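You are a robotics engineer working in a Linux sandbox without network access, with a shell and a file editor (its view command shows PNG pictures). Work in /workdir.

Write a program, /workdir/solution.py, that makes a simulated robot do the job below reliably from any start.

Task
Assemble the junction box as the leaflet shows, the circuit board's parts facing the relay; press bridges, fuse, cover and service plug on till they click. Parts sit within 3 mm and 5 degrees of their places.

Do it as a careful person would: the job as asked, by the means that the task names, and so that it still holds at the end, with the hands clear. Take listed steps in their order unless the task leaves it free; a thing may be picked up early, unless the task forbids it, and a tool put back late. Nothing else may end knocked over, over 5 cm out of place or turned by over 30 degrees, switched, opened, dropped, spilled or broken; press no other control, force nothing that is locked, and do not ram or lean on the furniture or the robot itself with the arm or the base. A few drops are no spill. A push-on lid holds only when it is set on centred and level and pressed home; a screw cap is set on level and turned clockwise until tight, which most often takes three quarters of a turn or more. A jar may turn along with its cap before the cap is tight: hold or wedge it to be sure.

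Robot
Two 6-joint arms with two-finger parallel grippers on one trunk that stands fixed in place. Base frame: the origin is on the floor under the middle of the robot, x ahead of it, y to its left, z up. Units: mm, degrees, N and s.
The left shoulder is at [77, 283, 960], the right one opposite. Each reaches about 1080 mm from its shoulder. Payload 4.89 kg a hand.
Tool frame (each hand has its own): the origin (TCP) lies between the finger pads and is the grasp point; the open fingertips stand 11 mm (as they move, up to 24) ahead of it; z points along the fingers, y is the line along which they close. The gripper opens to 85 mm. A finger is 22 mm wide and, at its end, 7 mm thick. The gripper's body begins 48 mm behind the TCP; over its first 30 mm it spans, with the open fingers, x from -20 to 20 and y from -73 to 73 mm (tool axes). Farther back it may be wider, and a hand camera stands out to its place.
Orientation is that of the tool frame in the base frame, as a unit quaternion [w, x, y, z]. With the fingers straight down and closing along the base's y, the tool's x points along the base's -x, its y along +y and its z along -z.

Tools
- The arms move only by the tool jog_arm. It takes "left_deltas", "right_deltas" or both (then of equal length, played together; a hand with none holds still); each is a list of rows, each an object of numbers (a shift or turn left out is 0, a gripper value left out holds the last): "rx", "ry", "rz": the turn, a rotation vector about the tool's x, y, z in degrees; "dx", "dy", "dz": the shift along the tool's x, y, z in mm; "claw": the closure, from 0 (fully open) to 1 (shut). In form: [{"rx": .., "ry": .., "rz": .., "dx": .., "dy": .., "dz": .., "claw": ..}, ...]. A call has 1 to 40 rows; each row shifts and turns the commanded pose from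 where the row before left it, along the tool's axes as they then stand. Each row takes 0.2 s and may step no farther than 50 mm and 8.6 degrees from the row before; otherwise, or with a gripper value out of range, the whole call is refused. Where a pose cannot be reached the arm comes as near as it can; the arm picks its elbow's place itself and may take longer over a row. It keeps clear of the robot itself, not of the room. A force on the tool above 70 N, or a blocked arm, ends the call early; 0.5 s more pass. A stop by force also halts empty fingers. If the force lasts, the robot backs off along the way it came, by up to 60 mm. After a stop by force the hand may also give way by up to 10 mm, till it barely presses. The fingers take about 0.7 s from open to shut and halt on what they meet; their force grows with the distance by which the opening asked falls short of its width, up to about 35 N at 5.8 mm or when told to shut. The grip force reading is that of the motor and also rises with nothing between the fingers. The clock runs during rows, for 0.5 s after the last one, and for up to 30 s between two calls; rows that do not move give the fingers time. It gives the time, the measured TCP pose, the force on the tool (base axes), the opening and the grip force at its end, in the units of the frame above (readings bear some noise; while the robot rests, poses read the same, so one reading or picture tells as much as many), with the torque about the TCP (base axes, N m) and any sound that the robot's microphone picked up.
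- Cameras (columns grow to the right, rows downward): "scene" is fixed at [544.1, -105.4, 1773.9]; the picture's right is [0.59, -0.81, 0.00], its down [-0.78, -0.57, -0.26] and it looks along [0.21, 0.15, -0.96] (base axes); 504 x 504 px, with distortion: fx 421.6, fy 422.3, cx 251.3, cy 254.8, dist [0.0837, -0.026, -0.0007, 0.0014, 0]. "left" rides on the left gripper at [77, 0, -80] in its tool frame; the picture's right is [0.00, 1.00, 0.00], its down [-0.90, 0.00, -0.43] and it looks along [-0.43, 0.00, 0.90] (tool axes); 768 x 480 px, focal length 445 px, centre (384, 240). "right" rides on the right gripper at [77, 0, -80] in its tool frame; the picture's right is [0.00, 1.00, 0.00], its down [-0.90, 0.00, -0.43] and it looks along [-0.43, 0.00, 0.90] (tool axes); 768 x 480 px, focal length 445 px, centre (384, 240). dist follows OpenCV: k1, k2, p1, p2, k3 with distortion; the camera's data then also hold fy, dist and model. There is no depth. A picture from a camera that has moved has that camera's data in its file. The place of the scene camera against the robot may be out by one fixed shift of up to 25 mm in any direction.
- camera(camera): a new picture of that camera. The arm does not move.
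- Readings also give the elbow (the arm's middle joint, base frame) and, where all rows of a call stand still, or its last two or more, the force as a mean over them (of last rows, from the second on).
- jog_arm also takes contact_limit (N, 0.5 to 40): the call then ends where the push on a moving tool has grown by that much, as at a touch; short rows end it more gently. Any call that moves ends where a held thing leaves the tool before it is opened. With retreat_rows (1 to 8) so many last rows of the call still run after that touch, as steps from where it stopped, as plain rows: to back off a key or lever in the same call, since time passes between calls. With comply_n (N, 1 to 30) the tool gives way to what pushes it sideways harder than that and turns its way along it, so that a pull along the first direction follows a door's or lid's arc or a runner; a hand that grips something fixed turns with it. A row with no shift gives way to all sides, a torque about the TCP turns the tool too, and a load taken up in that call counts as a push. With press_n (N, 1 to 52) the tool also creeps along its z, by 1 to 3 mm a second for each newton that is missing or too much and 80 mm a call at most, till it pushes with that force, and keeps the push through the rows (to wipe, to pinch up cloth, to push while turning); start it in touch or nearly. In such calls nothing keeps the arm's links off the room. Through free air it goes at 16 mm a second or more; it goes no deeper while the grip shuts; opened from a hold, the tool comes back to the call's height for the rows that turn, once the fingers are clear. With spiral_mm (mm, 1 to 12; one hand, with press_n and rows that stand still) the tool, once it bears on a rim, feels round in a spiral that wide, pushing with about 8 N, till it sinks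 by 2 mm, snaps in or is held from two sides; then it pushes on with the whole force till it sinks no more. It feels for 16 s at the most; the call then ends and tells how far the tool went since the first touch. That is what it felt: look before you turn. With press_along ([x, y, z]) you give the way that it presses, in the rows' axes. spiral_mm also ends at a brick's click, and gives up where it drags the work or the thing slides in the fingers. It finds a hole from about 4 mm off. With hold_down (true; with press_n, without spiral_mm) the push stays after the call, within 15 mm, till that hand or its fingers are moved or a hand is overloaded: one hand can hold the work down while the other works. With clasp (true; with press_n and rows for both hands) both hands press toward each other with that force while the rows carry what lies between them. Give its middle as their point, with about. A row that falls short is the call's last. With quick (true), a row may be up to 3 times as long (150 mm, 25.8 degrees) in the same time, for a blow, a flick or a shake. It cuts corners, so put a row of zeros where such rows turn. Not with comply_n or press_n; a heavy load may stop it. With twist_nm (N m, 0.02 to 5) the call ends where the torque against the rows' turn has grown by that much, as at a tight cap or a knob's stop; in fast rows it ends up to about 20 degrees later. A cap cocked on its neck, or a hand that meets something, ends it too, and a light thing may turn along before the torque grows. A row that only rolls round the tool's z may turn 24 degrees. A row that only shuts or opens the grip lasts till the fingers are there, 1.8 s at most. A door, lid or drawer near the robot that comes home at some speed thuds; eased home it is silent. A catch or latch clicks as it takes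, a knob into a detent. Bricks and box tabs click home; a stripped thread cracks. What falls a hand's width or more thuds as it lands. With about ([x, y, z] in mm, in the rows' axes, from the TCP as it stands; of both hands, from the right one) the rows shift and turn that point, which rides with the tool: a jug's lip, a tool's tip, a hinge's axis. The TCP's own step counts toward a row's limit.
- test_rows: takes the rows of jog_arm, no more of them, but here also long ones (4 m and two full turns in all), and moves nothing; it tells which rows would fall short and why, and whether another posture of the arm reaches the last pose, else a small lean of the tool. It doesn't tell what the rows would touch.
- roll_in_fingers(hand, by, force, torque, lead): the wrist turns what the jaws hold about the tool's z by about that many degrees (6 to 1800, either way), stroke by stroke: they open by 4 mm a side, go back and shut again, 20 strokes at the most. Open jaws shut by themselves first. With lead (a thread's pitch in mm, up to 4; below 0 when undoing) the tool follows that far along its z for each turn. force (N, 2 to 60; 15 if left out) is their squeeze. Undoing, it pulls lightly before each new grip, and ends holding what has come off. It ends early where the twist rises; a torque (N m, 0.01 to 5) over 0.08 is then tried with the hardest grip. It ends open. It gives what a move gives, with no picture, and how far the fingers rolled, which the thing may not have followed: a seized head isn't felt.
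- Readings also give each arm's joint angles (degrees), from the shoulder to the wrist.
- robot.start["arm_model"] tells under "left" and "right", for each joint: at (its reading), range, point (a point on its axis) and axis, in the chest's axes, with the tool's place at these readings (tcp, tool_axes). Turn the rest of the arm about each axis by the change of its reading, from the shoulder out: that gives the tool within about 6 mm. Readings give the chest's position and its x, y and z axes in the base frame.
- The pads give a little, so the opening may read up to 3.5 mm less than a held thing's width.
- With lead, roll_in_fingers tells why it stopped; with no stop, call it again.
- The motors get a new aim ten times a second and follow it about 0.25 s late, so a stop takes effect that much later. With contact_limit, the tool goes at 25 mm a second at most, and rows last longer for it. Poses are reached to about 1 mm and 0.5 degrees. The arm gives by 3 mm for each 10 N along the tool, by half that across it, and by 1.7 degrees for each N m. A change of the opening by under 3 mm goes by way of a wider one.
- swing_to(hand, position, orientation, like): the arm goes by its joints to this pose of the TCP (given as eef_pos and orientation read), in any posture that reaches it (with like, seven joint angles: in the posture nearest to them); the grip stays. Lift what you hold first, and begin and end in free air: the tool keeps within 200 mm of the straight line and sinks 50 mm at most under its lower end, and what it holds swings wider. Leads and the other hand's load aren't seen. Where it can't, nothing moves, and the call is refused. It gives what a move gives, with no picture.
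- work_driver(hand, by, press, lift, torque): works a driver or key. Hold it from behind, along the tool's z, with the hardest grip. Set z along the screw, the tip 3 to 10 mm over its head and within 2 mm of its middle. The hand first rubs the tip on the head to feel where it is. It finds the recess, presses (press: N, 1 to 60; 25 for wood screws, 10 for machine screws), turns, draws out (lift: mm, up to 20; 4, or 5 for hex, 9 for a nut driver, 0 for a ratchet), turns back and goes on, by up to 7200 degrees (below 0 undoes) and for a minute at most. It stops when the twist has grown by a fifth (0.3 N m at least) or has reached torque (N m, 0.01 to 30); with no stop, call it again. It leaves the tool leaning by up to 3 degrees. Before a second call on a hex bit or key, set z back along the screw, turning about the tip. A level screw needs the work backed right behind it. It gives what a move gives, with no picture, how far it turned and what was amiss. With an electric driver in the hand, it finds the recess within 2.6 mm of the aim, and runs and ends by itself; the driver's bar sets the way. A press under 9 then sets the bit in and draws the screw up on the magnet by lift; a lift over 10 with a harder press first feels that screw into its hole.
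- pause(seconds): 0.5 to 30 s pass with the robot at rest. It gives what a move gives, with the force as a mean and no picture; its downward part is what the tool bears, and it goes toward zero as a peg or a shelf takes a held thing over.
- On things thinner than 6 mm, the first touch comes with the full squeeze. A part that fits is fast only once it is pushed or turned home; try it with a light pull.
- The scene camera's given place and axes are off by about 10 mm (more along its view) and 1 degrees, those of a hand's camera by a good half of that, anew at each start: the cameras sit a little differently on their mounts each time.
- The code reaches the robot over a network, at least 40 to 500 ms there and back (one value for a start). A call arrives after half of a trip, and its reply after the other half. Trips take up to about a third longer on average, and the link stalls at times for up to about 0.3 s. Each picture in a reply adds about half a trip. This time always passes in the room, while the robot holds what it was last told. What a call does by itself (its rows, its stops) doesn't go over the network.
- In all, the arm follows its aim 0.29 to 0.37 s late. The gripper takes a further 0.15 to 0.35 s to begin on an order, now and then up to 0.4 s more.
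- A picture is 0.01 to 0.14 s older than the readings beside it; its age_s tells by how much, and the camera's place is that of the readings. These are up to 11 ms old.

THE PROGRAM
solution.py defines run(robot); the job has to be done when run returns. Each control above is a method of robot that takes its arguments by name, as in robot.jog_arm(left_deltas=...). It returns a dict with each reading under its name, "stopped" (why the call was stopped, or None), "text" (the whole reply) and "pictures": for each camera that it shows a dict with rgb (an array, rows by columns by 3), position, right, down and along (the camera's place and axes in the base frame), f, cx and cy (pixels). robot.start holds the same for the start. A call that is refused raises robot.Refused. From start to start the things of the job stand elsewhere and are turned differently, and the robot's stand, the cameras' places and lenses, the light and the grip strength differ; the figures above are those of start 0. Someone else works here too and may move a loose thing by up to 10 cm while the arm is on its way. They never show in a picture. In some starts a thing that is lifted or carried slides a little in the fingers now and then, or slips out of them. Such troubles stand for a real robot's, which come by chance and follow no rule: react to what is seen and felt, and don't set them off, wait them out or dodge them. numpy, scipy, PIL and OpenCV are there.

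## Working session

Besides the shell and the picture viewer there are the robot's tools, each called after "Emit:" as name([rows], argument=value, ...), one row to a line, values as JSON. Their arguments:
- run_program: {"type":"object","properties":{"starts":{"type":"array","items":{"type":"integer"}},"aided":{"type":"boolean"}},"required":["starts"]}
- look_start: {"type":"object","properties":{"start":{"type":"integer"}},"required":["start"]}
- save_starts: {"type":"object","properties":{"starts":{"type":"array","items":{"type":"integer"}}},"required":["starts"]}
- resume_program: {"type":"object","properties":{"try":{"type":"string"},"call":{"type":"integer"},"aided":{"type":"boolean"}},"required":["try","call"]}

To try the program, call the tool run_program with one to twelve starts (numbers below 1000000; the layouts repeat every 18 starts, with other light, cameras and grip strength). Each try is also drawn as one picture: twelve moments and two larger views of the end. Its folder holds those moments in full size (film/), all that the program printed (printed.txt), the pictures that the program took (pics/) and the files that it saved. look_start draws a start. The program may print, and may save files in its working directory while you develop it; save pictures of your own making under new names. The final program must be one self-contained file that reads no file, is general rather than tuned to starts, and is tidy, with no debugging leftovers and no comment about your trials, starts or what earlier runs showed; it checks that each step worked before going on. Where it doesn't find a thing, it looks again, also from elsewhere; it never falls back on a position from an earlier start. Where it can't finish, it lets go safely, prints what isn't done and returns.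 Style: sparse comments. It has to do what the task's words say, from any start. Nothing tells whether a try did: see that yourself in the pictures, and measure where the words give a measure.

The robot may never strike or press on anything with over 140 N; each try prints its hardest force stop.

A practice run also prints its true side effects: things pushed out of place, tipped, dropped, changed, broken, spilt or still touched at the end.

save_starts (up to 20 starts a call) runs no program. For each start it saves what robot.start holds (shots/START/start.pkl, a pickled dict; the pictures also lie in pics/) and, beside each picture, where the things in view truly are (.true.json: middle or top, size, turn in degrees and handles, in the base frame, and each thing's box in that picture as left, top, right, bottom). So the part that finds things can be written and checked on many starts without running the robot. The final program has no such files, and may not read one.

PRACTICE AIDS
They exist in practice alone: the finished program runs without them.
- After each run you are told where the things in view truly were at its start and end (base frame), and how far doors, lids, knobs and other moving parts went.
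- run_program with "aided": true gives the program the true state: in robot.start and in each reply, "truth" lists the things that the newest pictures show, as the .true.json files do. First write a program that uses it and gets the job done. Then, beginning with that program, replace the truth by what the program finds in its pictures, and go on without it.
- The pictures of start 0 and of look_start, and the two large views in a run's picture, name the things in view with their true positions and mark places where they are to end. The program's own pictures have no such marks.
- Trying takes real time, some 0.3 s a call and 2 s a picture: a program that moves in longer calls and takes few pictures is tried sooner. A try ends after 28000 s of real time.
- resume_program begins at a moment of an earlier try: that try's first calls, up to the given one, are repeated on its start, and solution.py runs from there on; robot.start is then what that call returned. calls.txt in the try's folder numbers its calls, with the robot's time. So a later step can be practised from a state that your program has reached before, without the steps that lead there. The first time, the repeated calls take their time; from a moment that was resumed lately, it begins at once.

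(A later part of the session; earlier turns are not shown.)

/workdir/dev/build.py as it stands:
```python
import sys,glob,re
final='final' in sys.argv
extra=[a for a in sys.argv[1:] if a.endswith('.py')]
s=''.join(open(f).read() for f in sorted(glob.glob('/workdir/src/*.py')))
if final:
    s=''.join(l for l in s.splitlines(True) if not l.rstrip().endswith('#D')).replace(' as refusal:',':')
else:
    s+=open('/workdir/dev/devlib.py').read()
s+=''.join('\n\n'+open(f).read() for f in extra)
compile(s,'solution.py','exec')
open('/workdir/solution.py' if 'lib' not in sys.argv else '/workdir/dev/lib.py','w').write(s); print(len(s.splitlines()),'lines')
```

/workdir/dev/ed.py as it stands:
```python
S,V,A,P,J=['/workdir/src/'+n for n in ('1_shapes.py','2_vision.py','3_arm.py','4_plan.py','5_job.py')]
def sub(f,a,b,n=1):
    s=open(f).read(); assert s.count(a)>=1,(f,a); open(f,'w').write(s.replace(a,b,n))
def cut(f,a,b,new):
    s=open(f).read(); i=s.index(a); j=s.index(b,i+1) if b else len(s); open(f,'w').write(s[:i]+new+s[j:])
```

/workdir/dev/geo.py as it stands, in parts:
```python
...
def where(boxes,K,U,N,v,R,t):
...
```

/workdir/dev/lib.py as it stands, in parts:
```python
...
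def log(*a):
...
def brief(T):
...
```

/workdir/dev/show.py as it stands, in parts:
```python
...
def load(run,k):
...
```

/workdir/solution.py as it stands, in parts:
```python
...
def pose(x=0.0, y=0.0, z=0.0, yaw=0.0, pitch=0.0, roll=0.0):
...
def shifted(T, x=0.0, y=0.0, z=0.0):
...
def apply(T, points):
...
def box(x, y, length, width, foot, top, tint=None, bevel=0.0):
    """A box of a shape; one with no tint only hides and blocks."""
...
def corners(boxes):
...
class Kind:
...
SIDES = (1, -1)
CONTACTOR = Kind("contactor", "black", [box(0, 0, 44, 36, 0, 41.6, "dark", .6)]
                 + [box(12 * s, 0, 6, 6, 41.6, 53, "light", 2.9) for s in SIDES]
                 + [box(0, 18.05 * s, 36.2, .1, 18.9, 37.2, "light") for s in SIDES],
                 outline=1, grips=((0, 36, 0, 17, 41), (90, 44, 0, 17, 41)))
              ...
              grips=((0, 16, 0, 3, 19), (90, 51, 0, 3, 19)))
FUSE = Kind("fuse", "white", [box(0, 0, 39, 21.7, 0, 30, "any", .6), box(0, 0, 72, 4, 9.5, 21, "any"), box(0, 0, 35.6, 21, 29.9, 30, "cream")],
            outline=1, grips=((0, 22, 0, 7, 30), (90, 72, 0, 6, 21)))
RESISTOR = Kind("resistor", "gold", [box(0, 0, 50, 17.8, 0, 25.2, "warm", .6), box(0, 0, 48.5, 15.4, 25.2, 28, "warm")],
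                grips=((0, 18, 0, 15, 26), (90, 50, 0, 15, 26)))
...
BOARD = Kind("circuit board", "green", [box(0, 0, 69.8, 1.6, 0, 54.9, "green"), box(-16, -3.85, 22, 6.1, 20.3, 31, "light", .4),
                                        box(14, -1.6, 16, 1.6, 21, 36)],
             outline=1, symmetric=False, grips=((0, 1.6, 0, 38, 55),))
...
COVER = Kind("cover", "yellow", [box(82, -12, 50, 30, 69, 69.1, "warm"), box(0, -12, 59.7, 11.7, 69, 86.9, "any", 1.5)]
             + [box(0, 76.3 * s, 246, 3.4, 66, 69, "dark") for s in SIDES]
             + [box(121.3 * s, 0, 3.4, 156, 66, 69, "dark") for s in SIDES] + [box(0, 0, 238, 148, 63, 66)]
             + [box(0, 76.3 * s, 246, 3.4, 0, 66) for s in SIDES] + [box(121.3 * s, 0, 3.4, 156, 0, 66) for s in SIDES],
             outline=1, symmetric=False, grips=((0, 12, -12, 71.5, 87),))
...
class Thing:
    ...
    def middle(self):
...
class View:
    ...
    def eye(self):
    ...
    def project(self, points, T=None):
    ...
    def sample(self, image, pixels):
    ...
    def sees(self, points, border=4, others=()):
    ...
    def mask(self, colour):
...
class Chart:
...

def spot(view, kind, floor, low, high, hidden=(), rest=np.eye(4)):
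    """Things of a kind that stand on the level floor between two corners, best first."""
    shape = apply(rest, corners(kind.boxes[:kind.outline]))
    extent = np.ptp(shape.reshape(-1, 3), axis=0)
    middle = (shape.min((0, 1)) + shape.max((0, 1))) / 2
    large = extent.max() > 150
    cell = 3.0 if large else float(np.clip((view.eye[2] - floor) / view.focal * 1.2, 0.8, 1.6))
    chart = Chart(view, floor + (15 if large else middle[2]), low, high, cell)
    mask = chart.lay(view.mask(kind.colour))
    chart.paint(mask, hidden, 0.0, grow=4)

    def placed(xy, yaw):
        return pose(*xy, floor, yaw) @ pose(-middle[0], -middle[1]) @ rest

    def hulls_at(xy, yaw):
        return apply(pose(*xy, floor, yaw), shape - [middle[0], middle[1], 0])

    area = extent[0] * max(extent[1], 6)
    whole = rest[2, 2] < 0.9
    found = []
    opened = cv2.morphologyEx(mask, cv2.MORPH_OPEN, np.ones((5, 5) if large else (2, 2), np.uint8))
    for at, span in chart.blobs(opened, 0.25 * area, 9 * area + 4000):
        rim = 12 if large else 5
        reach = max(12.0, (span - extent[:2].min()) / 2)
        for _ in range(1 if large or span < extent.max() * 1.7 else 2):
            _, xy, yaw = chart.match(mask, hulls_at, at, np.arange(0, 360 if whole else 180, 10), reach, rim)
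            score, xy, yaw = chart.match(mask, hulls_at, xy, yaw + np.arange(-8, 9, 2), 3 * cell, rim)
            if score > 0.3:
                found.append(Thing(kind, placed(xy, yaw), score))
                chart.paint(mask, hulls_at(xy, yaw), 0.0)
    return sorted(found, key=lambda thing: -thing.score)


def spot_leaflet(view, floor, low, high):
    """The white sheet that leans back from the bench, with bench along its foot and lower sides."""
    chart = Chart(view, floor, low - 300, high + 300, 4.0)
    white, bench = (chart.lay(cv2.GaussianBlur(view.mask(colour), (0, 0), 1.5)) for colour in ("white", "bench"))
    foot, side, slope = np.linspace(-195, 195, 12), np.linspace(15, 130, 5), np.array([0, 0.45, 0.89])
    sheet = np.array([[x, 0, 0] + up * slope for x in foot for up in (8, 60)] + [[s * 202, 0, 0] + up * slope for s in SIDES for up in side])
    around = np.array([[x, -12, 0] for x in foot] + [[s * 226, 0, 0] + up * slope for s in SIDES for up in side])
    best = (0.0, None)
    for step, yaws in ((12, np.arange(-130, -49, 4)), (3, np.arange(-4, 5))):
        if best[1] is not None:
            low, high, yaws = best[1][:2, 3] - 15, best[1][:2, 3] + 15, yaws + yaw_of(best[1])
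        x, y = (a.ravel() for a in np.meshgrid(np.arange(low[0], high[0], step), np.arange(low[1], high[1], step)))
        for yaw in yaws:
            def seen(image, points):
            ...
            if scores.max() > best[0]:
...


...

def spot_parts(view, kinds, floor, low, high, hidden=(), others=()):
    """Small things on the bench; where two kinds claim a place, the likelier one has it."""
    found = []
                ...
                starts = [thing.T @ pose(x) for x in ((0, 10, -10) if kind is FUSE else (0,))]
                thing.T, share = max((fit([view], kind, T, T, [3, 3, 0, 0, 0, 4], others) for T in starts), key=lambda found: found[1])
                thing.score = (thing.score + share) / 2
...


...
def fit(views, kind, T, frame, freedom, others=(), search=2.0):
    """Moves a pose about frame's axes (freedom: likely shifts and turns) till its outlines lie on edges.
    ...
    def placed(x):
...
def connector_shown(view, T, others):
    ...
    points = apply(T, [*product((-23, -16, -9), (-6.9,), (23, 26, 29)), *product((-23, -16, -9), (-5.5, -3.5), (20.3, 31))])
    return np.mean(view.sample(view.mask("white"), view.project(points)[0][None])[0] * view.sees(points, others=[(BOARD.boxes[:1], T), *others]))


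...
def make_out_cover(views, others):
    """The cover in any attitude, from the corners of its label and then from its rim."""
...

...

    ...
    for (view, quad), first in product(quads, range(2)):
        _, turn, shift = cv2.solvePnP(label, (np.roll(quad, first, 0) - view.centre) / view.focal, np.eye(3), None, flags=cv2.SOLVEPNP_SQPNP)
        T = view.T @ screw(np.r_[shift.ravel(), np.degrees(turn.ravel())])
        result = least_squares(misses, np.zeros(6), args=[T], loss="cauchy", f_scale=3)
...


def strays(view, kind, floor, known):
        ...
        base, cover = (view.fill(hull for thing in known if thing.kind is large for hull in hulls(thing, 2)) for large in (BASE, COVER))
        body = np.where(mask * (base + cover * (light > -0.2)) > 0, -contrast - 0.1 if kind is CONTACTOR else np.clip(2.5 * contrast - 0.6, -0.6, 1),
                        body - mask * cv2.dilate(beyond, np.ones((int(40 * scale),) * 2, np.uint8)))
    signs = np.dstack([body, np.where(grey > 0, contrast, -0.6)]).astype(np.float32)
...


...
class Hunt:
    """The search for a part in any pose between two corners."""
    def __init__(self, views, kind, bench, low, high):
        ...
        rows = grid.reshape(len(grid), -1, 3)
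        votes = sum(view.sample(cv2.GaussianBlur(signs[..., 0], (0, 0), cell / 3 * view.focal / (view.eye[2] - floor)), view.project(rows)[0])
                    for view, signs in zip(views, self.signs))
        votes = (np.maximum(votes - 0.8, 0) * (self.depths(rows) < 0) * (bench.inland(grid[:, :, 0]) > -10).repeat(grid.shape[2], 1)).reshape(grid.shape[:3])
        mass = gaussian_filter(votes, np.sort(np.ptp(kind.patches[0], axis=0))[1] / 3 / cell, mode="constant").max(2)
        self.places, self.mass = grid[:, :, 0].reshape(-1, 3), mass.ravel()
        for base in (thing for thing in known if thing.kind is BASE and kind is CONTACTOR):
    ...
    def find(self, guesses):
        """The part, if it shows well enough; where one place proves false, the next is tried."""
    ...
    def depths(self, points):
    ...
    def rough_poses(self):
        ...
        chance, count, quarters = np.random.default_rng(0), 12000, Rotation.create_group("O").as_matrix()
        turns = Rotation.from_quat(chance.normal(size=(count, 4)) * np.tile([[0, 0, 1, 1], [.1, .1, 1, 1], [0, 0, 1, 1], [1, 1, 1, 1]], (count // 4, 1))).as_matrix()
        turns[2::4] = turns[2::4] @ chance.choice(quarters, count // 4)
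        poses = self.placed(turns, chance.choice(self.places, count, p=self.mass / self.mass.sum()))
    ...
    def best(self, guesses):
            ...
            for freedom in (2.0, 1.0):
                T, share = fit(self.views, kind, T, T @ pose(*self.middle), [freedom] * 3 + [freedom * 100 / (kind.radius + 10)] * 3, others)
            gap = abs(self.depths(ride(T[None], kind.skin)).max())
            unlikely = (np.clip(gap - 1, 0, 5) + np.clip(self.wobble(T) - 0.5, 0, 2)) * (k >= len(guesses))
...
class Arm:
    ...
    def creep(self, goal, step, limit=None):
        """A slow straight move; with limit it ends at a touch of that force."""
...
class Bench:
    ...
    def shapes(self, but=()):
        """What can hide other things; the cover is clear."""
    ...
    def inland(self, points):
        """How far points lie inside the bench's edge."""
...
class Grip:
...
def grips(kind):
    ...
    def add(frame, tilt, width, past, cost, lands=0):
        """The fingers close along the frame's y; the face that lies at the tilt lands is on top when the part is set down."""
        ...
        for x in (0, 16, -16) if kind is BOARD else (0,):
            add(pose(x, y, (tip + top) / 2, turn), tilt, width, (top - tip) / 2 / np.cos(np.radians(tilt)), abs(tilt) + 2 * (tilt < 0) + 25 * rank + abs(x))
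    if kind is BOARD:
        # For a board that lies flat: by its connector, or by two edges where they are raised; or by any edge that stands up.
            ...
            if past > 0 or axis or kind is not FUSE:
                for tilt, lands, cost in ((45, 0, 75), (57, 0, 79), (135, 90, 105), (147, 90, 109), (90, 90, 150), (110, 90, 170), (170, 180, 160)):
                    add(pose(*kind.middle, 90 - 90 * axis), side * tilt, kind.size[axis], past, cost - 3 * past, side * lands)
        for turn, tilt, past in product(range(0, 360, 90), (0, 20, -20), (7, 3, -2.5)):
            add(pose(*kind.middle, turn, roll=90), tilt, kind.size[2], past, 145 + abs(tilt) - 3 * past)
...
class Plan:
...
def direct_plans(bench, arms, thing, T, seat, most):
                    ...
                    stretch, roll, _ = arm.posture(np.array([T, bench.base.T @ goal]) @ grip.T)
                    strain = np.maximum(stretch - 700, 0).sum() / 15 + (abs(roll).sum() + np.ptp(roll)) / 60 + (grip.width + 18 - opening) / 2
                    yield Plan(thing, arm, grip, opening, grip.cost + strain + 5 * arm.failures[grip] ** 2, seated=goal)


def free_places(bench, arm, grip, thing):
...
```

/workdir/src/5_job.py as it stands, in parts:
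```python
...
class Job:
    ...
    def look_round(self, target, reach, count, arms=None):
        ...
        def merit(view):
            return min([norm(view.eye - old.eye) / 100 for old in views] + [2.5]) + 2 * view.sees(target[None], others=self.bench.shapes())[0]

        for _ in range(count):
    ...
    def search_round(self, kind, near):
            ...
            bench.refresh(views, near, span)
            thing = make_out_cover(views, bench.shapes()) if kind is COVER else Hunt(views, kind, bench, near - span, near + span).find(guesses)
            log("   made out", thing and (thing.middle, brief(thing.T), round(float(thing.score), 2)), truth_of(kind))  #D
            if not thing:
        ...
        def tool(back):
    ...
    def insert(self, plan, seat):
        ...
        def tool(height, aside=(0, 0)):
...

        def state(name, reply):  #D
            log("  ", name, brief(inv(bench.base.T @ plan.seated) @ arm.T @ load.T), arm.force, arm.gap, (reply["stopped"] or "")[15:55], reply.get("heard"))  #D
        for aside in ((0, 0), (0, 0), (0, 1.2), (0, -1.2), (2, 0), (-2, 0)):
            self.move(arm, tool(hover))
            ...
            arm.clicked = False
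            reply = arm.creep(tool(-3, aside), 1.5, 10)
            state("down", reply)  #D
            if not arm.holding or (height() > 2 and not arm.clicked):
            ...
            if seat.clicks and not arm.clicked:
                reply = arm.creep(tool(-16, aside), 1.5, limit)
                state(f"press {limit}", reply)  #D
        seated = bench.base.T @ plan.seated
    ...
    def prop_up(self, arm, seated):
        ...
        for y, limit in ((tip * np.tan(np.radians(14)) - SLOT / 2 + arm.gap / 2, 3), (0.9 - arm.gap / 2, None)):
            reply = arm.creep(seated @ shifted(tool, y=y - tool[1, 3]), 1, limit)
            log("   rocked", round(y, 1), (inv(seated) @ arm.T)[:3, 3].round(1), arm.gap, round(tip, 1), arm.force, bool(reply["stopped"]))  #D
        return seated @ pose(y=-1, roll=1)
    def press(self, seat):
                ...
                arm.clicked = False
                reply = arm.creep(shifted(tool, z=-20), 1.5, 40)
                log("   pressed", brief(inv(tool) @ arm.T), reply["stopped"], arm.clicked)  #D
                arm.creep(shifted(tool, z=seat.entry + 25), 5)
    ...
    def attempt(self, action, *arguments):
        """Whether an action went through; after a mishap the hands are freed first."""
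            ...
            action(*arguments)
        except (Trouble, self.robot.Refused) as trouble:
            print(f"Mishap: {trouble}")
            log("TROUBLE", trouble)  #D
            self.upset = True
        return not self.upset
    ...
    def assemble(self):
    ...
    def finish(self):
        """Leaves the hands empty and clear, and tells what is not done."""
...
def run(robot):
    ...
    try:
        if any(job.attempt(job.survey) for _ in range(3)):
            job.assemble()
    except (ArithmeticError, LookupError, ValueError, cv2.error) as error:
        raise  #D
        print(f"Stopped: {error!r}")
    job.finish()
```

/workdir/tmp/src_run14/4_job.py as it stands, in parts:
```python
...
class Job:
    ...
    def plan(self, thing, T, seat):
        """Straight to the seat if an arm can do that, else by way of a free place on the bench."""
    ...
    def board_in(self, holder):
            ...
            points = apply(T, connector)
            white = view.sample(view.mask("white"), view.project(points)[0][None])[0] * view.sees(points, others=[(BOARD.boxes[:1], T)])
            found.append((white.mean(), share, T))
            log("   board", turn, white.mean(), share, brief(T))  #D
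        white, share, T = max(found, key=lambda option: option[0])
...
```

```bash
cd /workdir && cat > tmp/e1.py <<'E'
from ed import *
sub(V,'def spot(view, kind, floor, low, high, hidden=(), rest=np.eye(4)):','def spot(view, kind, floor, low, high, hidden):')
sub(V,'''    shape = apply(rest, corners(kind.boxes[:kind.outline]))
''','''    shape = corners(kind.boxes[:kind.outline])
''')
sub(V,'''    def placed(xy, yaw):
        return pose(*xy, floor, yaw) @ pose(-middle[0], -middle[1]) @ rest

    def hulls_at(xy, yaw):
        return apply(pose(*xy, floor, yaw), shape - [middle[0], middle[1], 0])
''','''    def placed(xy, yaw):
        return pose(*xy, floor, yaw) @ pose(-middle[0], -middle[1])

    def hulls_at(xy, yaw):
        return apply(placed(xy, yaw), shape)
''')
sub(V,'''    whole = rest[2, 2] < 0.9
''','')
sub(V,'np.arange(0, 360 if whole else 180, 10)','np.arange(0, 180, 10)')
sub(V,'def spot_parts(view, kinds, floor, low, high, hidden=(), others=()):','def spot_parts(view, kinds, floor, low, high, hidden):')
sub(V,'''max((fit([view], kind, T, T, [3, 3, 0, 0, 0, 4], others) for T in starts), key=lambda found: found[1])''','''max((fit([view], kind, T, T, [3, 3, 0, 0, 0, 4]) for T in starts), key=lambda result: result[1])''')
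sub(S,'''FUSE = Kind("fuse", "white", [box(0, 0, 39, 21.7, 0, 30, "any", .6), box(0, 0, 72, 4, 9.5, 21, "any"), box(0, 0, 35.6, 21, 29.9, 30, "cream")],
''','''FUSE = Kind("fuse", "white", [box(0, 0, 39, 21.7, 0, 30, "any", .6), box(0, 0, 72, 4, 9.5, 21, "any"),
                              box(0, 0, 35.6, 21, 29.9, 30, "cream")],
''')
sub(V,'''    sheet = np.array([[x, 0, 0] + up * slope for x in foot for up in (8, 60)] + [[s * 202, 0, 0] + up * slope for s in SIDES for up in side])
''','''    sheet = np.array([[x, 0, 0] + up * slope for x in foot for up in (8, 60)]
                     + [[s * 202, 0, 0] + up * slope for s in SIDES for up in side])
''')
sub(V,'''    return np.mean(view.sample(view.mask("white"), view.project(points)[0][None])[0] * view.sees(points, others=[(BOARD.boxes[:1], T), *others]))
''','''    white = view.sample(view.mask("white"), view.project(points)[0][None])[0]
    return np.mean(white * view.sees(points, others=[(BOARD.boxes[:1], T), *others]))
''')
sub(V,'''        _, turn, shift = cv2.solvePnP(label, (np.roll(quad, first, 0) - view.centre) / view.focal, np.eye(3), None, flags=cv2.SOLVEPNP_SQPNP)
''','''        rays = (np.roll(quad, first, 0) - view.centre) / view.focal
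        _, turn, shift = cv2.solvePnP(label, rays, np.eye(3), None, flags=cv2.SOLVEPNP_SQPNP)
''')
sub(V,'''        body = np.where(mask * (base + cover * (light > -0.2)) > 0, -contrast - 0.1 if kind is CONTACTOR else np.clip(2.5 * contrast - 0.6, -0.6, 1),
''','''        telling = -contrast - 0.1 if kind is CONTACTOR else np.clip(2.5 * contrast - 0.6, -0.6, 1)
        body = np.where(mask * (base + cover * (light > -0.2)) > 0, telling,
''')
sub(V,'''        votes = sum(view.sample(cv2.GaussianBlur(signs[..., 0], (0, 0), cell / 3 * view.focal / (view.eye[2] - floor)), view.project(rows)[0])
                    for view, signs in zip(views, self.signs))
        votes = (np.maximum(votes - 0.8, 0) * (self.depths(rows) < 0) * (bench.inland(grid[:, :, 0]) > -10).repeat(grid.shape[2], 1)).reshape(grid.shape[:3])
''','''        votes = sum(view.sample(cv2.GaussianBlur(signs[..., 0], (0, 0), cell / 3 * view.focal / (view.eye[2] - floor)),
                                view.project(rows)[0]) for view, signs in zip(views, self.signs))
        free = (self.depths(rows) < 0) * (bench.inland(grid[:, :, 0]) > -10).repeat(grid.shape[2], 1)
        votes = (np.maximum(votes - 0.8, 0) * free).reshape(grid.shape[:3])
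''')
sub(V,'''        turns = Rotation.from_quat(chance.normal(size=(count, 4)) * np.tile([[0, 0, 1, 1], [.1, .1, 1, 1], [0, 0, 1, 1], [1, 1, 1, 1]], (count // 4, 1))).as_matrix()
''','''        spreads = np.tile([[0, 0, 1, 1], [.1, .1, 1, 1], [0, 0, 1, 1], [1, 1, 1, 1]], (count // 4, 1))
        turns = Rotation.from_quat(chance.normal(size=(count, 4)) * spreads).as_matrix()
''')
sub(V,'''                T, share = fit(self.views, kind, T, T @ pose(*self.middle), [freedom] * 3 + [freedom * 100 / (kind.radius + 10)] * 3, others)
''','''                T, share = fit(self.views, kind, T, T @ pose(*self.middle), freedom * np.repeat([1, 100 / (kind.radius + 10)], 3), others)
''')
sub(P,'''            add(pose(x, y, (tip + top) / 2, turn), tilt, width, (top - tip) / 2 / np.cos(np.radians(tilt)), abs(tilt) + 2 * (tilt < 0) + 25 * rank + abs(x))
''','''            cost = abs(tilt) + 2 * (tilt < 0) + 25 * rank + abs(x)
            add(pose(x, y, (tip + top) / 2, turn), tilt, width, (top - tip) / 2 / np.cos(np.radians(tilt)), cost)
''')
sub(P,'''                for tilt, lands, cost in ((45, 0, 75), (57, 0, 79), (135, 90, 105), (147, 90, 109), (90, 90, 150), (110, 90, 170), (170, 180, 160)):
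''','''                for tilt, lands, cost in ((45, 0, 75), (57, 0, 79), (135, 90, 105), (147, 90, 109),
                                          (90, 90, 150), (110, 90, 170), (170, 180, 160)):
''')
sub(P,'''                    strain = np.maximum(stretch - 700, 0).sum() / 15 + (abs(roll).sum() + np.ptp(roll)) / 60 + (grip.width + 18 - opening) / 2
                    yield Plan(thing, arm, grip, opening, grip.cost + strain + 5 * arm.failures[grip] ** 2, seated=goal)
''','''                    strain = np.maximum(stretch - 700, 0).sum() / 15 + (abs(roll).sum() + np.ptp(roll)) / 60
                    risk = (grip.width + 18 - opening) / 2 + 5 * arm.failures[grip] ** 2
                    yield Plan(thing, arm, grip, opening, grip.cost + strain + risk, seated=goal)
''')
sub(J,'''            return min([norm(view.eye - old.eye) / 100 for old in views] + [2.5]) + 2 * view.sees(target[None], others=self.bench.shapes())[0]
''','''            clear = view.sees(target[None], others=self.bench.shapes())[0]
            return min([norm(view.eye - old.eye) / 100 for old in views] + [2.5]) + 2 * clear
''')
sub(J,'''            thing = make_out_cover(views, bench.shapes()) if kind is COVER else Hunt(views, kind, bench, near - span, near + span).find(guesses)
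''','''            if kind is COVER:
                thing = make_out_cover(views, bench.shapes())
            else:
                thing = Hunt(views, kind, bench, near - span, near + span).find(guesses)
''')
sub(J,'''        def state(name, reply):  #D
            log("  ", name, brief(inv(bench.base.T @ plan.seated) @ arm.T @ load.T), arm.force, arm.gap, (reply["stopped"] or "")[15:55], reply.get("heard"))  #D
''','''        def state(name):  #D
            log("  ", name, brief(inv(bench.base.T @ plan.seated) @ arm.T @ load.T), arm.force, arm.gap, (arm.readings["stopped"] or "")[15:55], "snap" * arm.clicked)  #D
''')
sub(J,'''            reply = arm.creep(tool(-3, aside), 1.5, 10)
            state("down", reply)  #D''','''            arm.creep(tool(-3, aside), 1.5, 10)
            state("down")  #D''')
sub(J,'''                reply = arm.creep(tool(-16, aside), 1.5, limit)
                state(f"press {limit}", reply)  #D''','''                arm.creep(tool(-16, aside), 1.5, limit)
                state(f"press {limit}")  #D''')
sub(J,'''            reply = arm.creep(seated @ shifted(tool, y=y - tool[1, 3]), 1, limit)''','''            arm.creep(seated @ shifted(tool, y=y - tool[1, 3]), 1, limit)''')
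sub(J,'''arm.force, bool(reply["stopped"]))  #D''','''arm.force, bool(arm.readings["stopped"]))  #D''')
sub(J,'''                reply = arm.creep(shifted(tool, z=-20), 1.5, 40)
                log("   pressed", brief(inv(tool) @ arm.T), reply["stopped"], arm.clicked)  #D''','''                arm.creep(shifted(tool, z=-20), 1.5, 40)
                log("   pressed", brief(inv(tool) @ arm.T), arm.readings["stopped"], arm.clicked)  #D''')
sub(J,'''        except (Trouble, self.robot.Refused) as trouble:
            print(f"Mishap: {trouble}")
            log("TROUBLE", trouble)  #D
''','''        except (Trouble, self.robot.Refused, ArithmeticError, LookupError, ValueError, cv2.error) as trouble:
            print(f"Mishap: {trouble}")
            log("TROUBLE", trouble if isinstance(trouble, Trouble) else __import__("traceback").format_exc())  #D
''')
cut(J,'''    try:
        if any(job.attempt(job.survey)''','''    job.finish()''','''    if any(job.attempt(job.survey) for _ in range(3)):
        job.assemble()
''')
E
PYTHONPATH=dev python3 tmp/e1.py; tail -8 src/5_job.py; python3 dev/build.py final; awk 'length>140{print FILENAME":"FNR": "length}' solution.py; python3 dev/build.py lib; python3 tmp/fz2.py; python3 dev/t_hunt.py 2>&1 | tail -5
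```

```text
        print("Not done: " + ", ".join(seat.name for seat in seats) if seats else "The junction box is assembled.")


def run(robot):
    job = Job(robot)
    if any(job.attempt(job.survey) for _ in range(3)):
        job.assemble()
    job.finish()
2057 lines
2174 lines
30.110 30 33.0 0.45
42 0 1
circuit:26.4:147-150 e 3.6 tilt 9/9 s 0.53 5s BAD
circuit:26.6:73-76 NONE
bad 2 of 39
```

```bash
cd /workdir && python3 dev/build.py final && cp solution.py tmp/final_v1.py && rm -rf tmp/src_v1 && cp -r src tmp/src_v1
```

```text
2057 lines
```

Emit:
run_program(starts=[200,201,202,203,204,205,206,207,208,209,210,211])

```text
start 200: the program ran to its end; ended at 805 s after 296 calls; force stops 0; side effects: none; picture: runs/032_start200/film.png
truly, at the start (base frame, mm): junction box base middle [659.0, 78.0, 775.0], turned -92.0 degrees; black contactor middle [629.0, -270.0, 766.0], turned 111.0 degrees; black contactor middle [632.0, -152.0, 766.0], turned 87.0 degrees; blue relay middle [462.0, 64.0, 757.0], turned 46.0 degrees; gold resistor middle [541.0, -298.0, 754.0], turned 16.0 degrees; green circuit board middle [786.0, 358.0, 771.0], turned -124.0 degrees; white fuse middle [482.0, -38.0, 755.0], turned 23.0 degrees; copper bridge middle [703.0, -189.0, 749.0], turned 59.0 degrees; copper bridge middle [482.0, -170.0, 749.0], turned 28.0 degrees; clear cover middle [568.0, 375.0, 783.0], turned -177.0 degrees; orange service plug middle [482.0, 137.0, 765.0], turned -67.0 degrees; board holder middle [790.0, 355.0, 748.0], turned -124.0 degrees; leaflet middle [936.0, -18.0, 873.0], turned -93.0 degrees
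truly, at the end (base frame, mm): junction box base middle [659.0, 78.0, 775.0], turned -92.0 degrees; black contactor middle [691.0, 3.0, 774.0], turned 88.0 degrees; black contactor middle [697.0, 153.0, 774.0], turned 88.0 degrees; blue relay middle [615.0, 72.0, 765.0], turned 88.0 degrees; gold resistor middle [612.0, 5.0, 762.0], turned 88.0 degrees; green circuit board middle [650.0, 79.0, 775.0], turned -92.0 degrees; white fuse middle [618.0, 150.0, 775.0], turned 88.0 degrees; copper bridge middle [692.0, 32.0, 800.0], turned 88.0 degrees; copper bridge middle [695.0, 123.0, 800.0], turned 88.0 degrees; clear cover middle [659.0, 78.0, 792.0], turned -92.0 degrees; orange service plug middle [694.0, 77.0, 815.0], turned -92.0 degrees
Mishap: the contactor is not where it was
The junction box is assembled.

start 201: the program ran to its end; ended at 679 s after 266 calls; force stops 0; side effects: none; picture: runs/032_start201/film.png
truly, at the start (base frame, mm): junction box base middle [635.0, 86.0, 775.0], turned 5.0 degrees; black contactor middle [668.0, -259.0, 766.0], turned 147.0 degrees; black contactor middle [705.0, -107.0, 766.0], turned -81.0 degrees; blue relay middle [830.0, -14.0, 757.0], turned 100.0 degrees; gold resistor middle [557.0, -162.0, 754.0], turned 128.0 degrees; green circuit board middle [839.0, 310.0, 771.0], turned -105.0 degrees; white fuse middle [743.0, -38.0, 755.0], turned 169.0 degrees; copper bridge middle [543.0, -235.0, 749.0], turned -33.0 degrees; copper bridge middle [604.0, -50.0, 749.0], turned 94.0 degrees; clear cover middle [685.0, 417.0, 783.0], turned -99.0 degrees; orange service plug middle [595.0, 224.0, 765.0], turned -69.0 degrees; board holder middle [843.0, 309.0, 748.0], turned -105.0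 degrees; leaflet middle [1005.0, 108.0, 873.0], turned -95.0 degrees
truly, at the end (base frame, mm): junction box base middle [635.0, 86.0, 775.0], turned 5.0 degrees; black contactor middle [558.0, 115.0, 774.0], turned -175.0 degrees; black contactor middle [707.0, 129.0, 774.0], turned 5.0 degrees; blue relay middle [647.0, 43.0, 765.0], turned -175.0 degrees; gold resistor middle [714.0, 49.0, 762.0], turned -175.0 degrees; green circuit board middle [636.0, 77.0, 775.0], turned 5.0 degrees; white fuse middle [569.0, 36.0, 775.0], turned -175.0 degrees; copper bridge middle [587.0, 117.0, 800.0], turned 5.0 degrees; copper bridge middle [677.0, 125.0, 800.0], turned -175.0 degrees; clear cover middle [635.0, 86.0, 792.0], turned 5.0 degrees; orange service plug middle [632.0, 121.0, 815.0], turned 5.0 degrees
The junction box is assembled.

start 202: the program ran to its end; ended at 995 s after 329 calls; force stops 0; side effects: none; picture: runs/032_start202/film.png
truly, at the start (base frame, mm): junction box base middle [810.0, 118.0, 775.0], turned -93.0 degrees; black contactor middle [783.0, -278.0, 766.0], turned 145.0 degrees; black contactor middle [942.0, -30.0, 766.0], turned 93.0 degrees; blue relay middle [741.0, -177.0, 757.0], turned -89.0 degrees; gold resistor middle [801.0, -349.0, 754.0], turned -28.0 degrees; green circuit board middle [927.0, 321.0, 771.0], turned -52.0 degrees; white fuse middle [810.0, -92.0, 755.0], turned 109.0 degrees; copper bridge middle [910.0, -188.0, 749.0], turned 108.0 degrees; copper bridge middle [706.0, -108.0, 749.0], turned -145.0 degrees; clear cover middle [721.0, 425.0, 783.0], turned -98.0 degrees; orange service plug middle [626.0, 184.0, 765.0], turned 91.0 degrees
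truly, at the end (base frame, mm): junction box base middle [810.0, 118.0, 775.0], turned -93.0 degrees; black contactor middle [849.0, 190.0, 774.0], turned 86.0 degrees; black contactor middle [840.0, 40.0, 774.0], turned 87.0 degrees; blue relay middle [765.0, 113.0, 765.0], turned -93.0 degrees; gold resistor middle [761.0, 45.0, 762.0], turned 87.0 degrees; green circuit board middle [801.0, 118.0, 775.0], turned -93.0 degrees; white fuse middle [770.0, 190.0, 775.0], turned 87.0 degrees; copper bridge middle [843.0, 70.0, 800.0], turned 87.0 degrees; copper bridge middle [848.0, 161.0, 800.0], turned -93.0 degrees; clear cover middle [810.0, 118.0, 792.0], turned -93.0 degrees; orange service plug middle [845.0, 116.0, 815.0], turned 87.0 degrees
Mishap: the contactor is not where it was
Mishap: the left arm was stopped on its way
The junction box is assembled.

start 203: the program ran to its end; ended at 963 s after 358 calls; force stops 0; side effects: none; picture: runs/032_start203/film.png
truly, at the start (base frame, mm): junction box base middle [710.0, 45.0, 775.0], turned -93.0 degrees; black contactor middle [562.0, 51.0, 766.0], turned 73.0 degrees; black contactor middle [843.0, 178.0, 766.0], turned -17.0 degrees; blue relay middle [644.0, -225.0, 757.0], turned 124.0 degrees; gold resistor middle [669.0, -304.0, 754.0], turned 176.0 degrees; green circuit board middle [873.0, 302.0, 771.0], turned -103.0 degrees; white fuse middle [563.0, 144.0, 755.0], turned -88.0 degrees; copper bridge middle [560.0, -180.0, 749.0], turned 149.0 degrees; copper bridge middle [564.0, -90.0, 749.0], turned 97.0 degrees; clear cover middle [751.0, 378.0, 783.0], turned -90.0 degrees; orange service plug middle [581.0, 394.0, 765.0], turned -179.0 degrees;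 board holder middle [878.0, 301.0, 748.0], turned -103.0 degrees; leaflet middle [1027.0, 72.0, 873.0], turned -89.0 degrees; safety goggles middle [1060.0, 530.0, 777.0], turned -78.0 degrees
truly, at the end (base frame, mm): junction box base middle [710.0, 42.0, 775.0], turned -93.0 degrees; black contactor middle [749.0, 116.0, 774.0], turned 87.0 degrees; black contactor middle [741.0, -34.0, 774.0], turned -93.0 degrees; blue relay middle [666.0, 36.0, 765.0], turned 88.0 degrees; gold resistor middle [663.0, -31.0, 762.0], turned -93.0 degrees; green circuit board middle [701.0, 43.0, 775.0], turned -93.0 degrees; white fuse middle [670.0, 114.0, 775.0], turned -93.0 degrees; copper bridge middle [743.0, -5.0, 800.0], turned 87.0 degrees; copper bridge middle [747.0, 86.0, 800.0], turned 87.0 degrees; clear cover middle [710.0, 42.0, 792.0], turned -93.0 degrees; orange service plug middle [745.0, 41.0, 815.0], turned 88.0 degrees
Mishap: the contactor is not where it was
Mishap: the cover did not come up as it should
Mishap: the cover slipped out
The junction box is assembled.

start 204: the program ran to its end; ended at 695 s after 264 calls; force stops 0; side effects: none; picture: runs/032_start204/film.png
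truly, at the start (base frame, mm): junction box base middle [700.0, 109.0, 775.0], turned 175.0 degrees; black contactor middle [495.0, 113.0, 766.0], turned -174.0 degrees; black contactor middle [633.0, -124.0, 766.0], turned 5.0 degrees; blue relay middle [553.0, -14.0, 757.0], turned -158.0 degrees; gold resistor middle [541.0, -183.0, 754.0], turned -88.0 degrees; green circuit board middle [789.0, 265.0, 771.0], turned -88.0 degrees; white fuse middle [762.0, -79.0, 755.0], turned -43.0 degrees; copper bridge middle [566.0, -71.0, 749.0], turned -4.0 degrees; copper bridge middle [730.0, -197.0, 749.0], turned 118.0 degrees; clear cover middle [625.0, 389.0, 783.0], turned 59.0 degrees; orange service plug middle [802.0, 484.0, 765.0], turned -107.0 degrees; board holder middle [794.0, 266.0, 748.0], turned -88.0 degrees; leaflet middle [960.0, 177.0, 873.0], turned -90.0 degrees
truly, at the end (base frame, mm): junction box base middle [699.0, 110.0, 775.0], turned 175.0 degrees; black contactor middle [771.0, 68.0, 774.0], turned 174.0 degrees; black contactor middle [621.0, 83.0, 774.0], turned -5.0 degrees; blue relay middle [695.0, 155.0, 765.0], turned 175.0 degrees; gold resistor middle [629.0, 161.0, 762.0], turned -6.0 degrees; green circuit board middle [700.0, 119.0, 775.0], turned 175.0 degrees; white fuse middle [773.0, 147.0, 775.0], turned -5.0 degrees; copper bridge middle [741.0, 71.0, 800.0], turned -5.0 degrees; copper bridge middle [651.0, 79.0, 800.0], turned 174.0 degrees; clear cover middle [699.0, 110.0, 792.0], turned 175.0 degrees; orange service plug middle [696.0, 75.0, 815.0], turned 175.0 degrees
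The junction box is assembled.

start 205: the program ran to its end; ended at 811 s after 278 calls; force stops 0; side effects: none; picture: runs/032_start205/film.png
truly, at the start (base frame, mm): junction box base middle [625.0, 50.0, 775.0], turned -90.0 degrees; black contactor middle [602.0, -282.0, 766.0], turned 12.0 degrees; black contactor middle [756.0, -115.0, 766.0], turned 18.0 degrees; blue relay middle [532.0, -175.0, 757.0], turned -69.0 degrees; gold resistor middle [796.0, 63.0, 754.0], turned 53.0 degrees; green circuit board middle [730.0, 339.0, 771.0], turned -80.0 degrees; white fuse middle [513.0, -263.0, 755.0], turned -101.0 degrees; copper bridge middle [686.0, -321.0, 749.0], turned 165.0 degrees; copper bridge middle [645.0, -160.0, 749.0], turned -111.0 degrees; clear cover middle [557.0, 362.0, 783.0], turned -74.0 degrees; orange service plug middle [470.0, 39.0, 765.0], turned 88.0 degrees; board holder middle [734.0, 340.0, 748.0], turned -80.0 degrees
truly, at the end (base frame, mm): junction box base middle [623.0, 54.0, 775.0], turned -90.0 degrees; black contactor middle [658.0, 129.0, 774.0], turned 90.0 degrees; black contactor middle [658.0, -21.0, 774.0], turned 90.0 degrees; blue relay middle [579.0, 46.0, 765.0], turned -90.0 degrees; gold resistor middle [579.0, -20.0, 762.0], turned 90.0 degrees; green circuit board middle [614.0, 55.0, 775.0], turned -90.0 degrees; white fuse middle [580.0, 124.0, 775.0], turned -90.0 degrees; copper bridge middle [658.0, 9.0, 800.0], turned -90.0 degrees; copper bridge middle [659.0, 100.0, 800.0], turned -91.0 degrees; clear cover middle [623.0, 54.0, 792.0], turned -90.0 degrees; orange service plug middle [658.0, 54.0, 815.0], turned 90.0 degrees
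The junction box is assembled.

start 206: the program ran to its end; ended at 750 s after 266 calls; force stops 0; side effects: none; picture: runs/032_start206/film.png
truly, at the start (base frame, mm): junction box base middle [750.0, -45.0, 775.0], turned -70.0 degrees; black contactor middle [951.0, -160.0, 766.0], turned -10.0 degrees; black contactor middle [808.0, -274.0, 766.0], turned 154.0 degrees; blue relay middle [957.0, -333.0, 757.0], turned 105.0 degrees; gold resistor middle [738.0, -453.0, 754.0], turned -88.0 degrees; green circuit board middle [929.0, 248.0, 771.0], turned -104.0 degrees; white fuse middle [726.0, -272.0, 755.0], turned 53.0 degrees; copper bridge middle [603.0, -136.0, 749.0], turned 81.0 degrees; copper bridge middle [616.0, -251.0, 749.0], turned -62.0 degrees; clear cover middle [775.0, 263.0, 783.0], turned -105.0 degrees; orange service plug middle [622.0, 275.0, 765.0], turned 30.0 degrees; board holder middle [934.0, 246.0, 748.0], turned -104.0 degrees
truly, at the end (base frame, mm): junction box base middle [749.0, -46.0, 775.0], turned -70.0 degrees; black contactor middle [808.0, -105.0, 774.0], turned -70.0 degrees; black contactor middle [756.0, 36.0, 774.0], turned 110.0 degrees; blue relay middle [711.0, -69.0, 765.0], turned 110.0 degrees; gold resistor middle [734.0, -132.0, 762.0], turned -70.0 degrees; green circuit board middle [741.0, -50.0, 775.0], turned -70.0 degrees; white fuse middle [684.0, 4.0, 775.0], turned 110.0 degrees; copper bridge middle [766.0, 9.0, 800.0], turned 110.0 degrees; copper bridge middle [798.0, -76.0, 800.0], turned -70.0 degrees; clear cover middle [749.0, -46.0, 792.0], turned -70.0 degrees; orange service plug middle [782.0, -34.0, 815.0], turned -70.0 degrees
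The junction box is assembled.

start 207: the program ran to its end; ended at 791 s after 289 calls; force stops 0; side effects: none; picture: runs/032_start207/film.png
truly, at the start (base frame, mm): junction box base middle [692.0, 25.0, 775.0], turned 165.0 degrees; black contactor middle [712.0, -172.0, 766.0], turned -158.0 degrees; black contactor middle [831.0, -187.0, 766.0], turned -125.0 degrees; blue relay middle [516.0, -48.0, 757.0], turned 170.0 degrees; gold resistor middle [500.0, -240.0, 754.0], turned 95.0 degrees; green circuit board middle [805.0, 217.0, 771.0], turned -70.0 degrees; white fuse middle [622.0, 185.0, 755.0], turned 45.0 degrees; copper bridge middle [530.0, -170.0, 749.0], turned -121.0 degrees; copper bridge middle [713.0, -275.0, 749.0], turned -168.0 degrees; clear cover middle [659.0, 387.0, 783.0], turned -100.0 degrees; orange service plug middle [497.0, 66.0, 765.0], turned -85.0 degrees; board holder middle [810.0, 219.0, 748.0], turned -70.0 degrees
truly, at the end (base frame, mm): junction box base middle [691.0, 25.0, 775.0], turned 165.0 degrees; black contactor middle [755.0, -27.0, 774.0], turned 166.0 degrees; black contactor middle [610.0, 11.0, 774.0], turned 166.0 degrees; blue relay middle [694.0, 70.0, 765.0], turned 165.0 degrees; gold resistor middle [630.0, 87.0, 762.0], turned 166.0 degrees; green circuit board middle [694.0, 34.0, 775.0], turned 165.0 degrees; white fuse middle [770.0, 50.0, 775.0], turned -14.0 degrees; copper bridge middle [639.0, 3.0, 800.0], turned 166.0 degrees; copper bridge middle [727.0, -20.0, 800.0], turned 165.0 degrees; clear cover middle [691.0, 25.0, 792.0], turned 166.0 degrees; orange service plug middle [683.0, -9.0, 815.0], turned -14.0 degrees
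Mishap: the cover is not where it was
The junction box is assembled.

start 208: the program ran to its end; ended at 1192 s after 423 calls; force stops 0; side effects: none; picture: runs/032_start208/film.png
truly, at the start (base frame, mm): junction box base middle [599.0, 34.0, 775.0], turned 8.0 degrees; black contactor middle [834.0, 45.0, 766.0], turned -168.0 degrees; black contactor middle [741.0, -177.0, 766.0], turned 40.0 degrees; blue relay middle [638.0, -272.0, 757.0], turned -14.0 degrees; gold resistor middle [569.0, -297.0, 754.0], turned -68.0 degrees; green circuit board middle [832.0, 239.0, 771.0], turned -72.0 degrees; white fuse middle [670.0, -423.0, 755.0], turned -69.0 degrees; copper bridge middle [593.0, -149.0, 749.0], turned 166.0 degrees; copper bridge middle [530.0, -228.0, 749.0], turned -15.0 degrees; clear cover middle [680.0, 321.0, 783.0], turned -78.0 degrees; orange service plug middle [525.0, 232.0, 765.0], turned -80.0 degrees; board holder middle [836.0, 240.0, 748.0], turned -72.0 degrees
truly, at the end (base frame, mm): junction box base middle [599.0, 34.0, 775.0], turned 8.0 degrees; black contactor middle [669.0, 79.0, 774.0], turned -172.0 degrees; black contactor middle [520.0, 59.0, 774.0], turned 8.0 degrees; blue relay middle [613.0, -8.0, 765.0], turned 8.0 degrees; gold resistor middle [680.0, 1.0, 762.0], turned -172.0 degrees; green circuit board middle [601.0, 25.0, 775.0], turned 8.0 degrees; white fuse middle [536.0, -19.0, 775.0], turned 8.0 degrees; copper bridge middle [640.0, 75.0, 800.0], turned -172.0 degrees; copper bridge middle [549.0, 63.0, 800.0], turned 8.0 degrees; clear cover middle [599.0, 34.0, 792.0], turned 8.0 degrees; orange service plug middle [594.0, 69.0, 815.0], turned -172.0 degrees
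Mishap: the bridge is not where it was
Mishap: the bridge did not come up as it should
Mishap: the right arm was stopped on its way
Mishap: the resistor slipped out
Mishap: the resistor slipped out
The junction box is assembled.

start 209: the program ran to its end; ended at 696 s after 264 calls; force stops 0; side effects: none; picture: runs/032_start209/film.png
truly, at the start (base frame, mm): junction box base middle [779.0, -53.0, 775.0], turned -112.0 degrees; black contactor middle [612.0, -389.0, 766.0], turned 8.0 degrees; black contactor middle [587.0, -521.0, 766.0], turned -43.0 degrees; blue relay middle [584.0, 77.0, 757.0], turned -164.0 degrees; gold resistor middle [560.0, -2.0, 754.0], turned 145.0 degrees; green circuit board middle [865.0, 181.0, 771.0], turned -96.0 degrees; white fuse middle [774.0, -287.0, 755.0], turned -98.0 degrees; copper bridge middle [837.0, -297.0, 749.0], turned -26.0 degrees; copper bridge middle [615.0, -65.0, 749.0], turned -18.0 degrees; clear cover middle [724.0, 258.0, 783.0], turned -84.0 degrees; orange service plug middle [570.0, 176.0, 765.0], turned 15.0 degrees
truly, at the end (base frame, mm): junction box base middle [780.0, -52.0, 775.0], turned -113.0 degrees; black contactor middle [841.0, 4.0, 774.0], turned 68.0 degrees; black contactor middle [784.0, -135.0, 774.0], turned 68.0 degrees; blue relay middle [736.0, -42.0, 765.0], turned -112.0 degrees; gold resistor middle [710.0, -105.0, 762.0], turned -112.0 degrees; green circuit board middle [771.0, -48.0, 775.0], turned -113.0 degrees; white fuse middle [766.0, 29.0, 775.0], turned -112.0 degrees; copper bridge middle [829.0, -23.0, 800.0], turned 68.0 degrees; copper bridge middle [794.0, -108.0, 800.0], turned 68.0 degrees; clear cover middle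 [780.0, -52.0, 792.0], turned -112.0 degrees; orange service plug middle [812.0, -66.0, 815.0], turned 68.0 degrees
The junction box is assembled.

start 210: the program ran to its end; ended at 882 s after 335 calls; force stops 0; side effects: none; picture: runs/032_start210/film.png
truly, at the start (base frame, mm): junction box base middle [753.0, -15.0, 775.0], turned -77.0 degrees; black contactor middle [807.0, -447.0, 766.0], turned 134.0 degrees; black contactor middle [890.0, -316.0, 766.0], turned 105.0 degrees; blue relay middle [702.0, -190.0, 757.0], turned 146.0 degrees; gold resistor middle [890.0, -370.0, 754.0], turned 6.0 degrees; green circuit board middle [919.0, 261.0, 771.0], turned -105.0 degrees; white fuse middle [916.0, 11.0, 755.0], turned 103.0 degrees; copper bridge middle [785.0, -220.0, 749.0], turned -180.0 degrees; copper bridge middle [710.0, -247.0, 749.0], turned 151.0 degrees; clear cover middle [738.0, 252.0, 783.0], turned 163.0 degrees; orange service plug middle [606.0, -33.0, 765.0], turned 109.0 degrees; board holder middle [923.0, 260.0, 748.0], turned -105.0 degrees
truly, at the end (base frame, mm): junction box base middle [753.0, -16.0, 775.0], turned -77.0 degrees; black contactor middle [771.0, 65.0, 774.0], turned 103.0 degrees; black contactor middle [804.0, -81.0, 774.0], turned 103.0 degrees; blue relay middle [712.0, -34.0, 765.0], turned 104.0 degrees; gold resistor middle [727.0, -100.0, 762.0], turned 103.0 degrees; green circuit board middle [745.0, -19.0, 775.0], turned -77.0 degrees; white fuse middle [695.0, 42.0, 775.0], turned 103.0 degrees; copper bridge middle [777.0, 36.0, 800.0], turned -77.0 degrees; copper bridge middle [798.0, -53.0, 800.0], turned 103.0 degrees; clear cover middle [753.0, -16.0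, 792.0], turned -77.0 degrees; orange service plug middle [787.0, -8.0, 815.0], turned 103.0 degrees
Mishap: the contactor slipped out
Mishap: the bridge slipped out
Mishap: the fuse did not come up as it should
The junction box is assembled.

start 211: the program ran to its end; ended at 904 s after 336 calls; force stops 0; side effects: none; picture: runs/032_start211/film.png
truly, at the start (base frame, mm): junction box base middle [751.0, 129.0, 775.0], turned -84.0 degrees; black contactor middle [1058.0, -75.0, 766.0], turned 35.0 degrees; black contactor middle [832.0, -157.0, 766.0], turned 81.0 degrees; blue relay middle [778.0, -188.0, 757.0], turned -173.0 degrees; gold resistor middle [678.0, -29.0, 754.0], turned 176.0 degrees; green circuit board middle [898.0, 333.0, 771.0], turned -75.0 degrees; white fuse middle [928.0, -229.0, 755.0], turned 144.0 degrees; copper bridge middle [624.0, 84.0, 749.0], turned -92.0 degrees; copper bridge middle [618.0, -114.0, 749.0], turned 50.0 degrees; clear cover middle [713.0, 417.0, 783.0], turned 10.0 degrees; orange service plug middle [899.0, 166.0, 765.0], turned 77.0 degrees; board holder middle [902.0, 334.0, 748.0], turned -75.0 degrees
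truly, at the end (base frame, mm): junction box base middle [750.0, 130.0, 775.0], turned -84.0 degrees; black contactor middle [792.0, 60.0, 774.0], turned 96.0 degrees; black contactor middle [778.0, 209.0, 774.0], turned 96.0 degrees; blue relay middle [706.0, 118.0, 765.0], turned -84.0 degrees; gold resistor middle [714.0, 52.0, 762.0], turned 96.0 degrees; green circuit board middle [741.0, 130.0, 775.0], turned -84.0 degrees; white fuse middle [700.0, 196.0, 775.0], turned -84.0 degrees; copper bridge middle [780.0, 179.0, 800.0], turned -84.0 degrees; copper bridge middle [789.0, 88.0, 800.0], turned 96.0 degrees; clear cover middle [750.0, 130.0, 792.0], turned -84.0 degrees; orange service plug middle [785.0, 134.0, 815.0], turned 96.0 degrees
Mishap: the service plug slipped out
The junction box is assembled.
```

```bash
cd /workdir; ls runs/032_start208 runs/032_start208/film; head -c 1500 runs/032_start208/calls.txt; echo; grep -c -i "snap\|click" runs/032_start*/calls.txt; cat dev/sum.py
```

```text
runs/032_start208:
calls.txt
film
film.png
pics
printed.txt
solution.py

runs/032_start208/film:
00_0s.png
01_30s.png
02_88s.png
03_145s.png
04_195s.png
05_287s.png
06_369s.png
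07_516s.png
08_639s.png
09_800s.png
10_1115s.png
11_1192s.png
1 4.7 s jog_arm
2 8.5 s jog_arm
3 11.6 s jog_arm
4 11.9 s camera
5 15.1 s jog_arm
6 15.5 s camera
7 19.1 s jog_arm
8 19.5 s camera
9 22.8 s jog_arm
10 23.1 s camera
11 27.3 s jog_arm
12 30.3 s jog_arm
13 30.7 s camera
14 33.9 s jog_arm
15 34.3 s camera
16 37.9 s jog_arm
17 38.2 s camera
18 41.4 s jog_arm
19 41.8 s camera
20 54.0 s jog_arm
21 54.4 s camera
22 57.9 s jog_arm
23 58.2 s camera
24 62.7 s jog_arm
25 63.1 s camera
26 67.4 s jog_arm
27 67.7 s camera
28 76.2 s jog_arm
29 76.5 s camera
30 80.8 s jog_arm
31 81.2 s camera
32 88.1 s jog_arm
33 92.8 s jog_arm
34 93.1 s camera
35 96.5 s jog_arm
36 96.9 s camera
37 101.3 s jog_arm
38 101.7 s camera
39 105.9 s jog_arm
40 106.3 s camera
41 114.7 s jog_arm
42 115.1 s camera
43 119.3 s jog_arm
44 119.6 s camera
45 145.3 s jog_arm
46 149.8 s jog_arm
47 150.1 s camera
48 152.3 s jog_arm
49 155.1 s jog_arm
50 156.4 s swing_to
51 156.7 s camera
52 160.6 s jog_arm
53 162.7 s jog_arm
54 163.0 s camera
55 165.7 s jog_arm
56 166.0 s camera
57 182.4 s jog_arm
58 182.7 s camera
59 184.5 s swing_to
60 188.9 s jog_arm
61 191.4 s jog_arm
62 194.6 s jog_arm
63 198.7 s jog_arm
64 200.5 s jog_arm
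65 200.9 s camera
66 206.3 s jog_arm
67 211.3 s jog_arm
68 211.7 s camera
69 214.0 s jog_arm
70 216.8 s jog_arm
71 218.0 s swing_to
72 218.4 s camera
73 222.4 s jog_arm
74 224.6 s jog_arm
75 225.0 s camera
76 227.7 s jog_arm
77 228.0 s camera
78 237.0 s jog_arm
79 237.4 s camera
80 239.2 s swing_to
81 243.7 s jog_arm
82 245.7 s jog_arm
83 248.9 s jog_a
runs/032_start200/calls.txt:0
runs/032_start201/calls.txt:0
runs/032_start202/calls.txt:0
runs/032_start203/calls.txt:0
runs/032_start204/calls.txt:0
runs/032_start205/calls.txt:0
runs/032_start206/calls.txt:0
runs/032_start207/calls.txt:0
runs/032_start208/calls.txt:0
runs/032_start209/calls.txt:0
runs/032_start210/calls.txt:0
runs/032_start211/calls.txt:0
"""sum.py RUN: per start: troubles, last board tilt, last lines"""
import sys,glob,re
for d in sorted(glob.glob(f'/workdir/runs/{int(sys.argv[1]):03d}_start*'),key=lambda d:int(d.split('start')[1])):
    L=open(d+'/log.txt').read().split('\n')
    last={}
    for l in L:
        if m:=re.search(r'seated (.*?) \[.*TRUE \[(.*)\] tilt (\d+)',l): last[m[1]]=(max(abs(float(x)) for x in m[2].split()),int(m[3]))
    odd={k:v for k,v in last.items() if v[0]>2.5 or v[1]>2}
    print(d.split('start')[1],'n',len(last),'board',last.get('circuit board'),'odd',odd,'clicks',sum('snap' in l for l in L),'pressed',sum('pressed' in l for l in L),'troubles',sum('TROUBLE' in l for l in L))
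```

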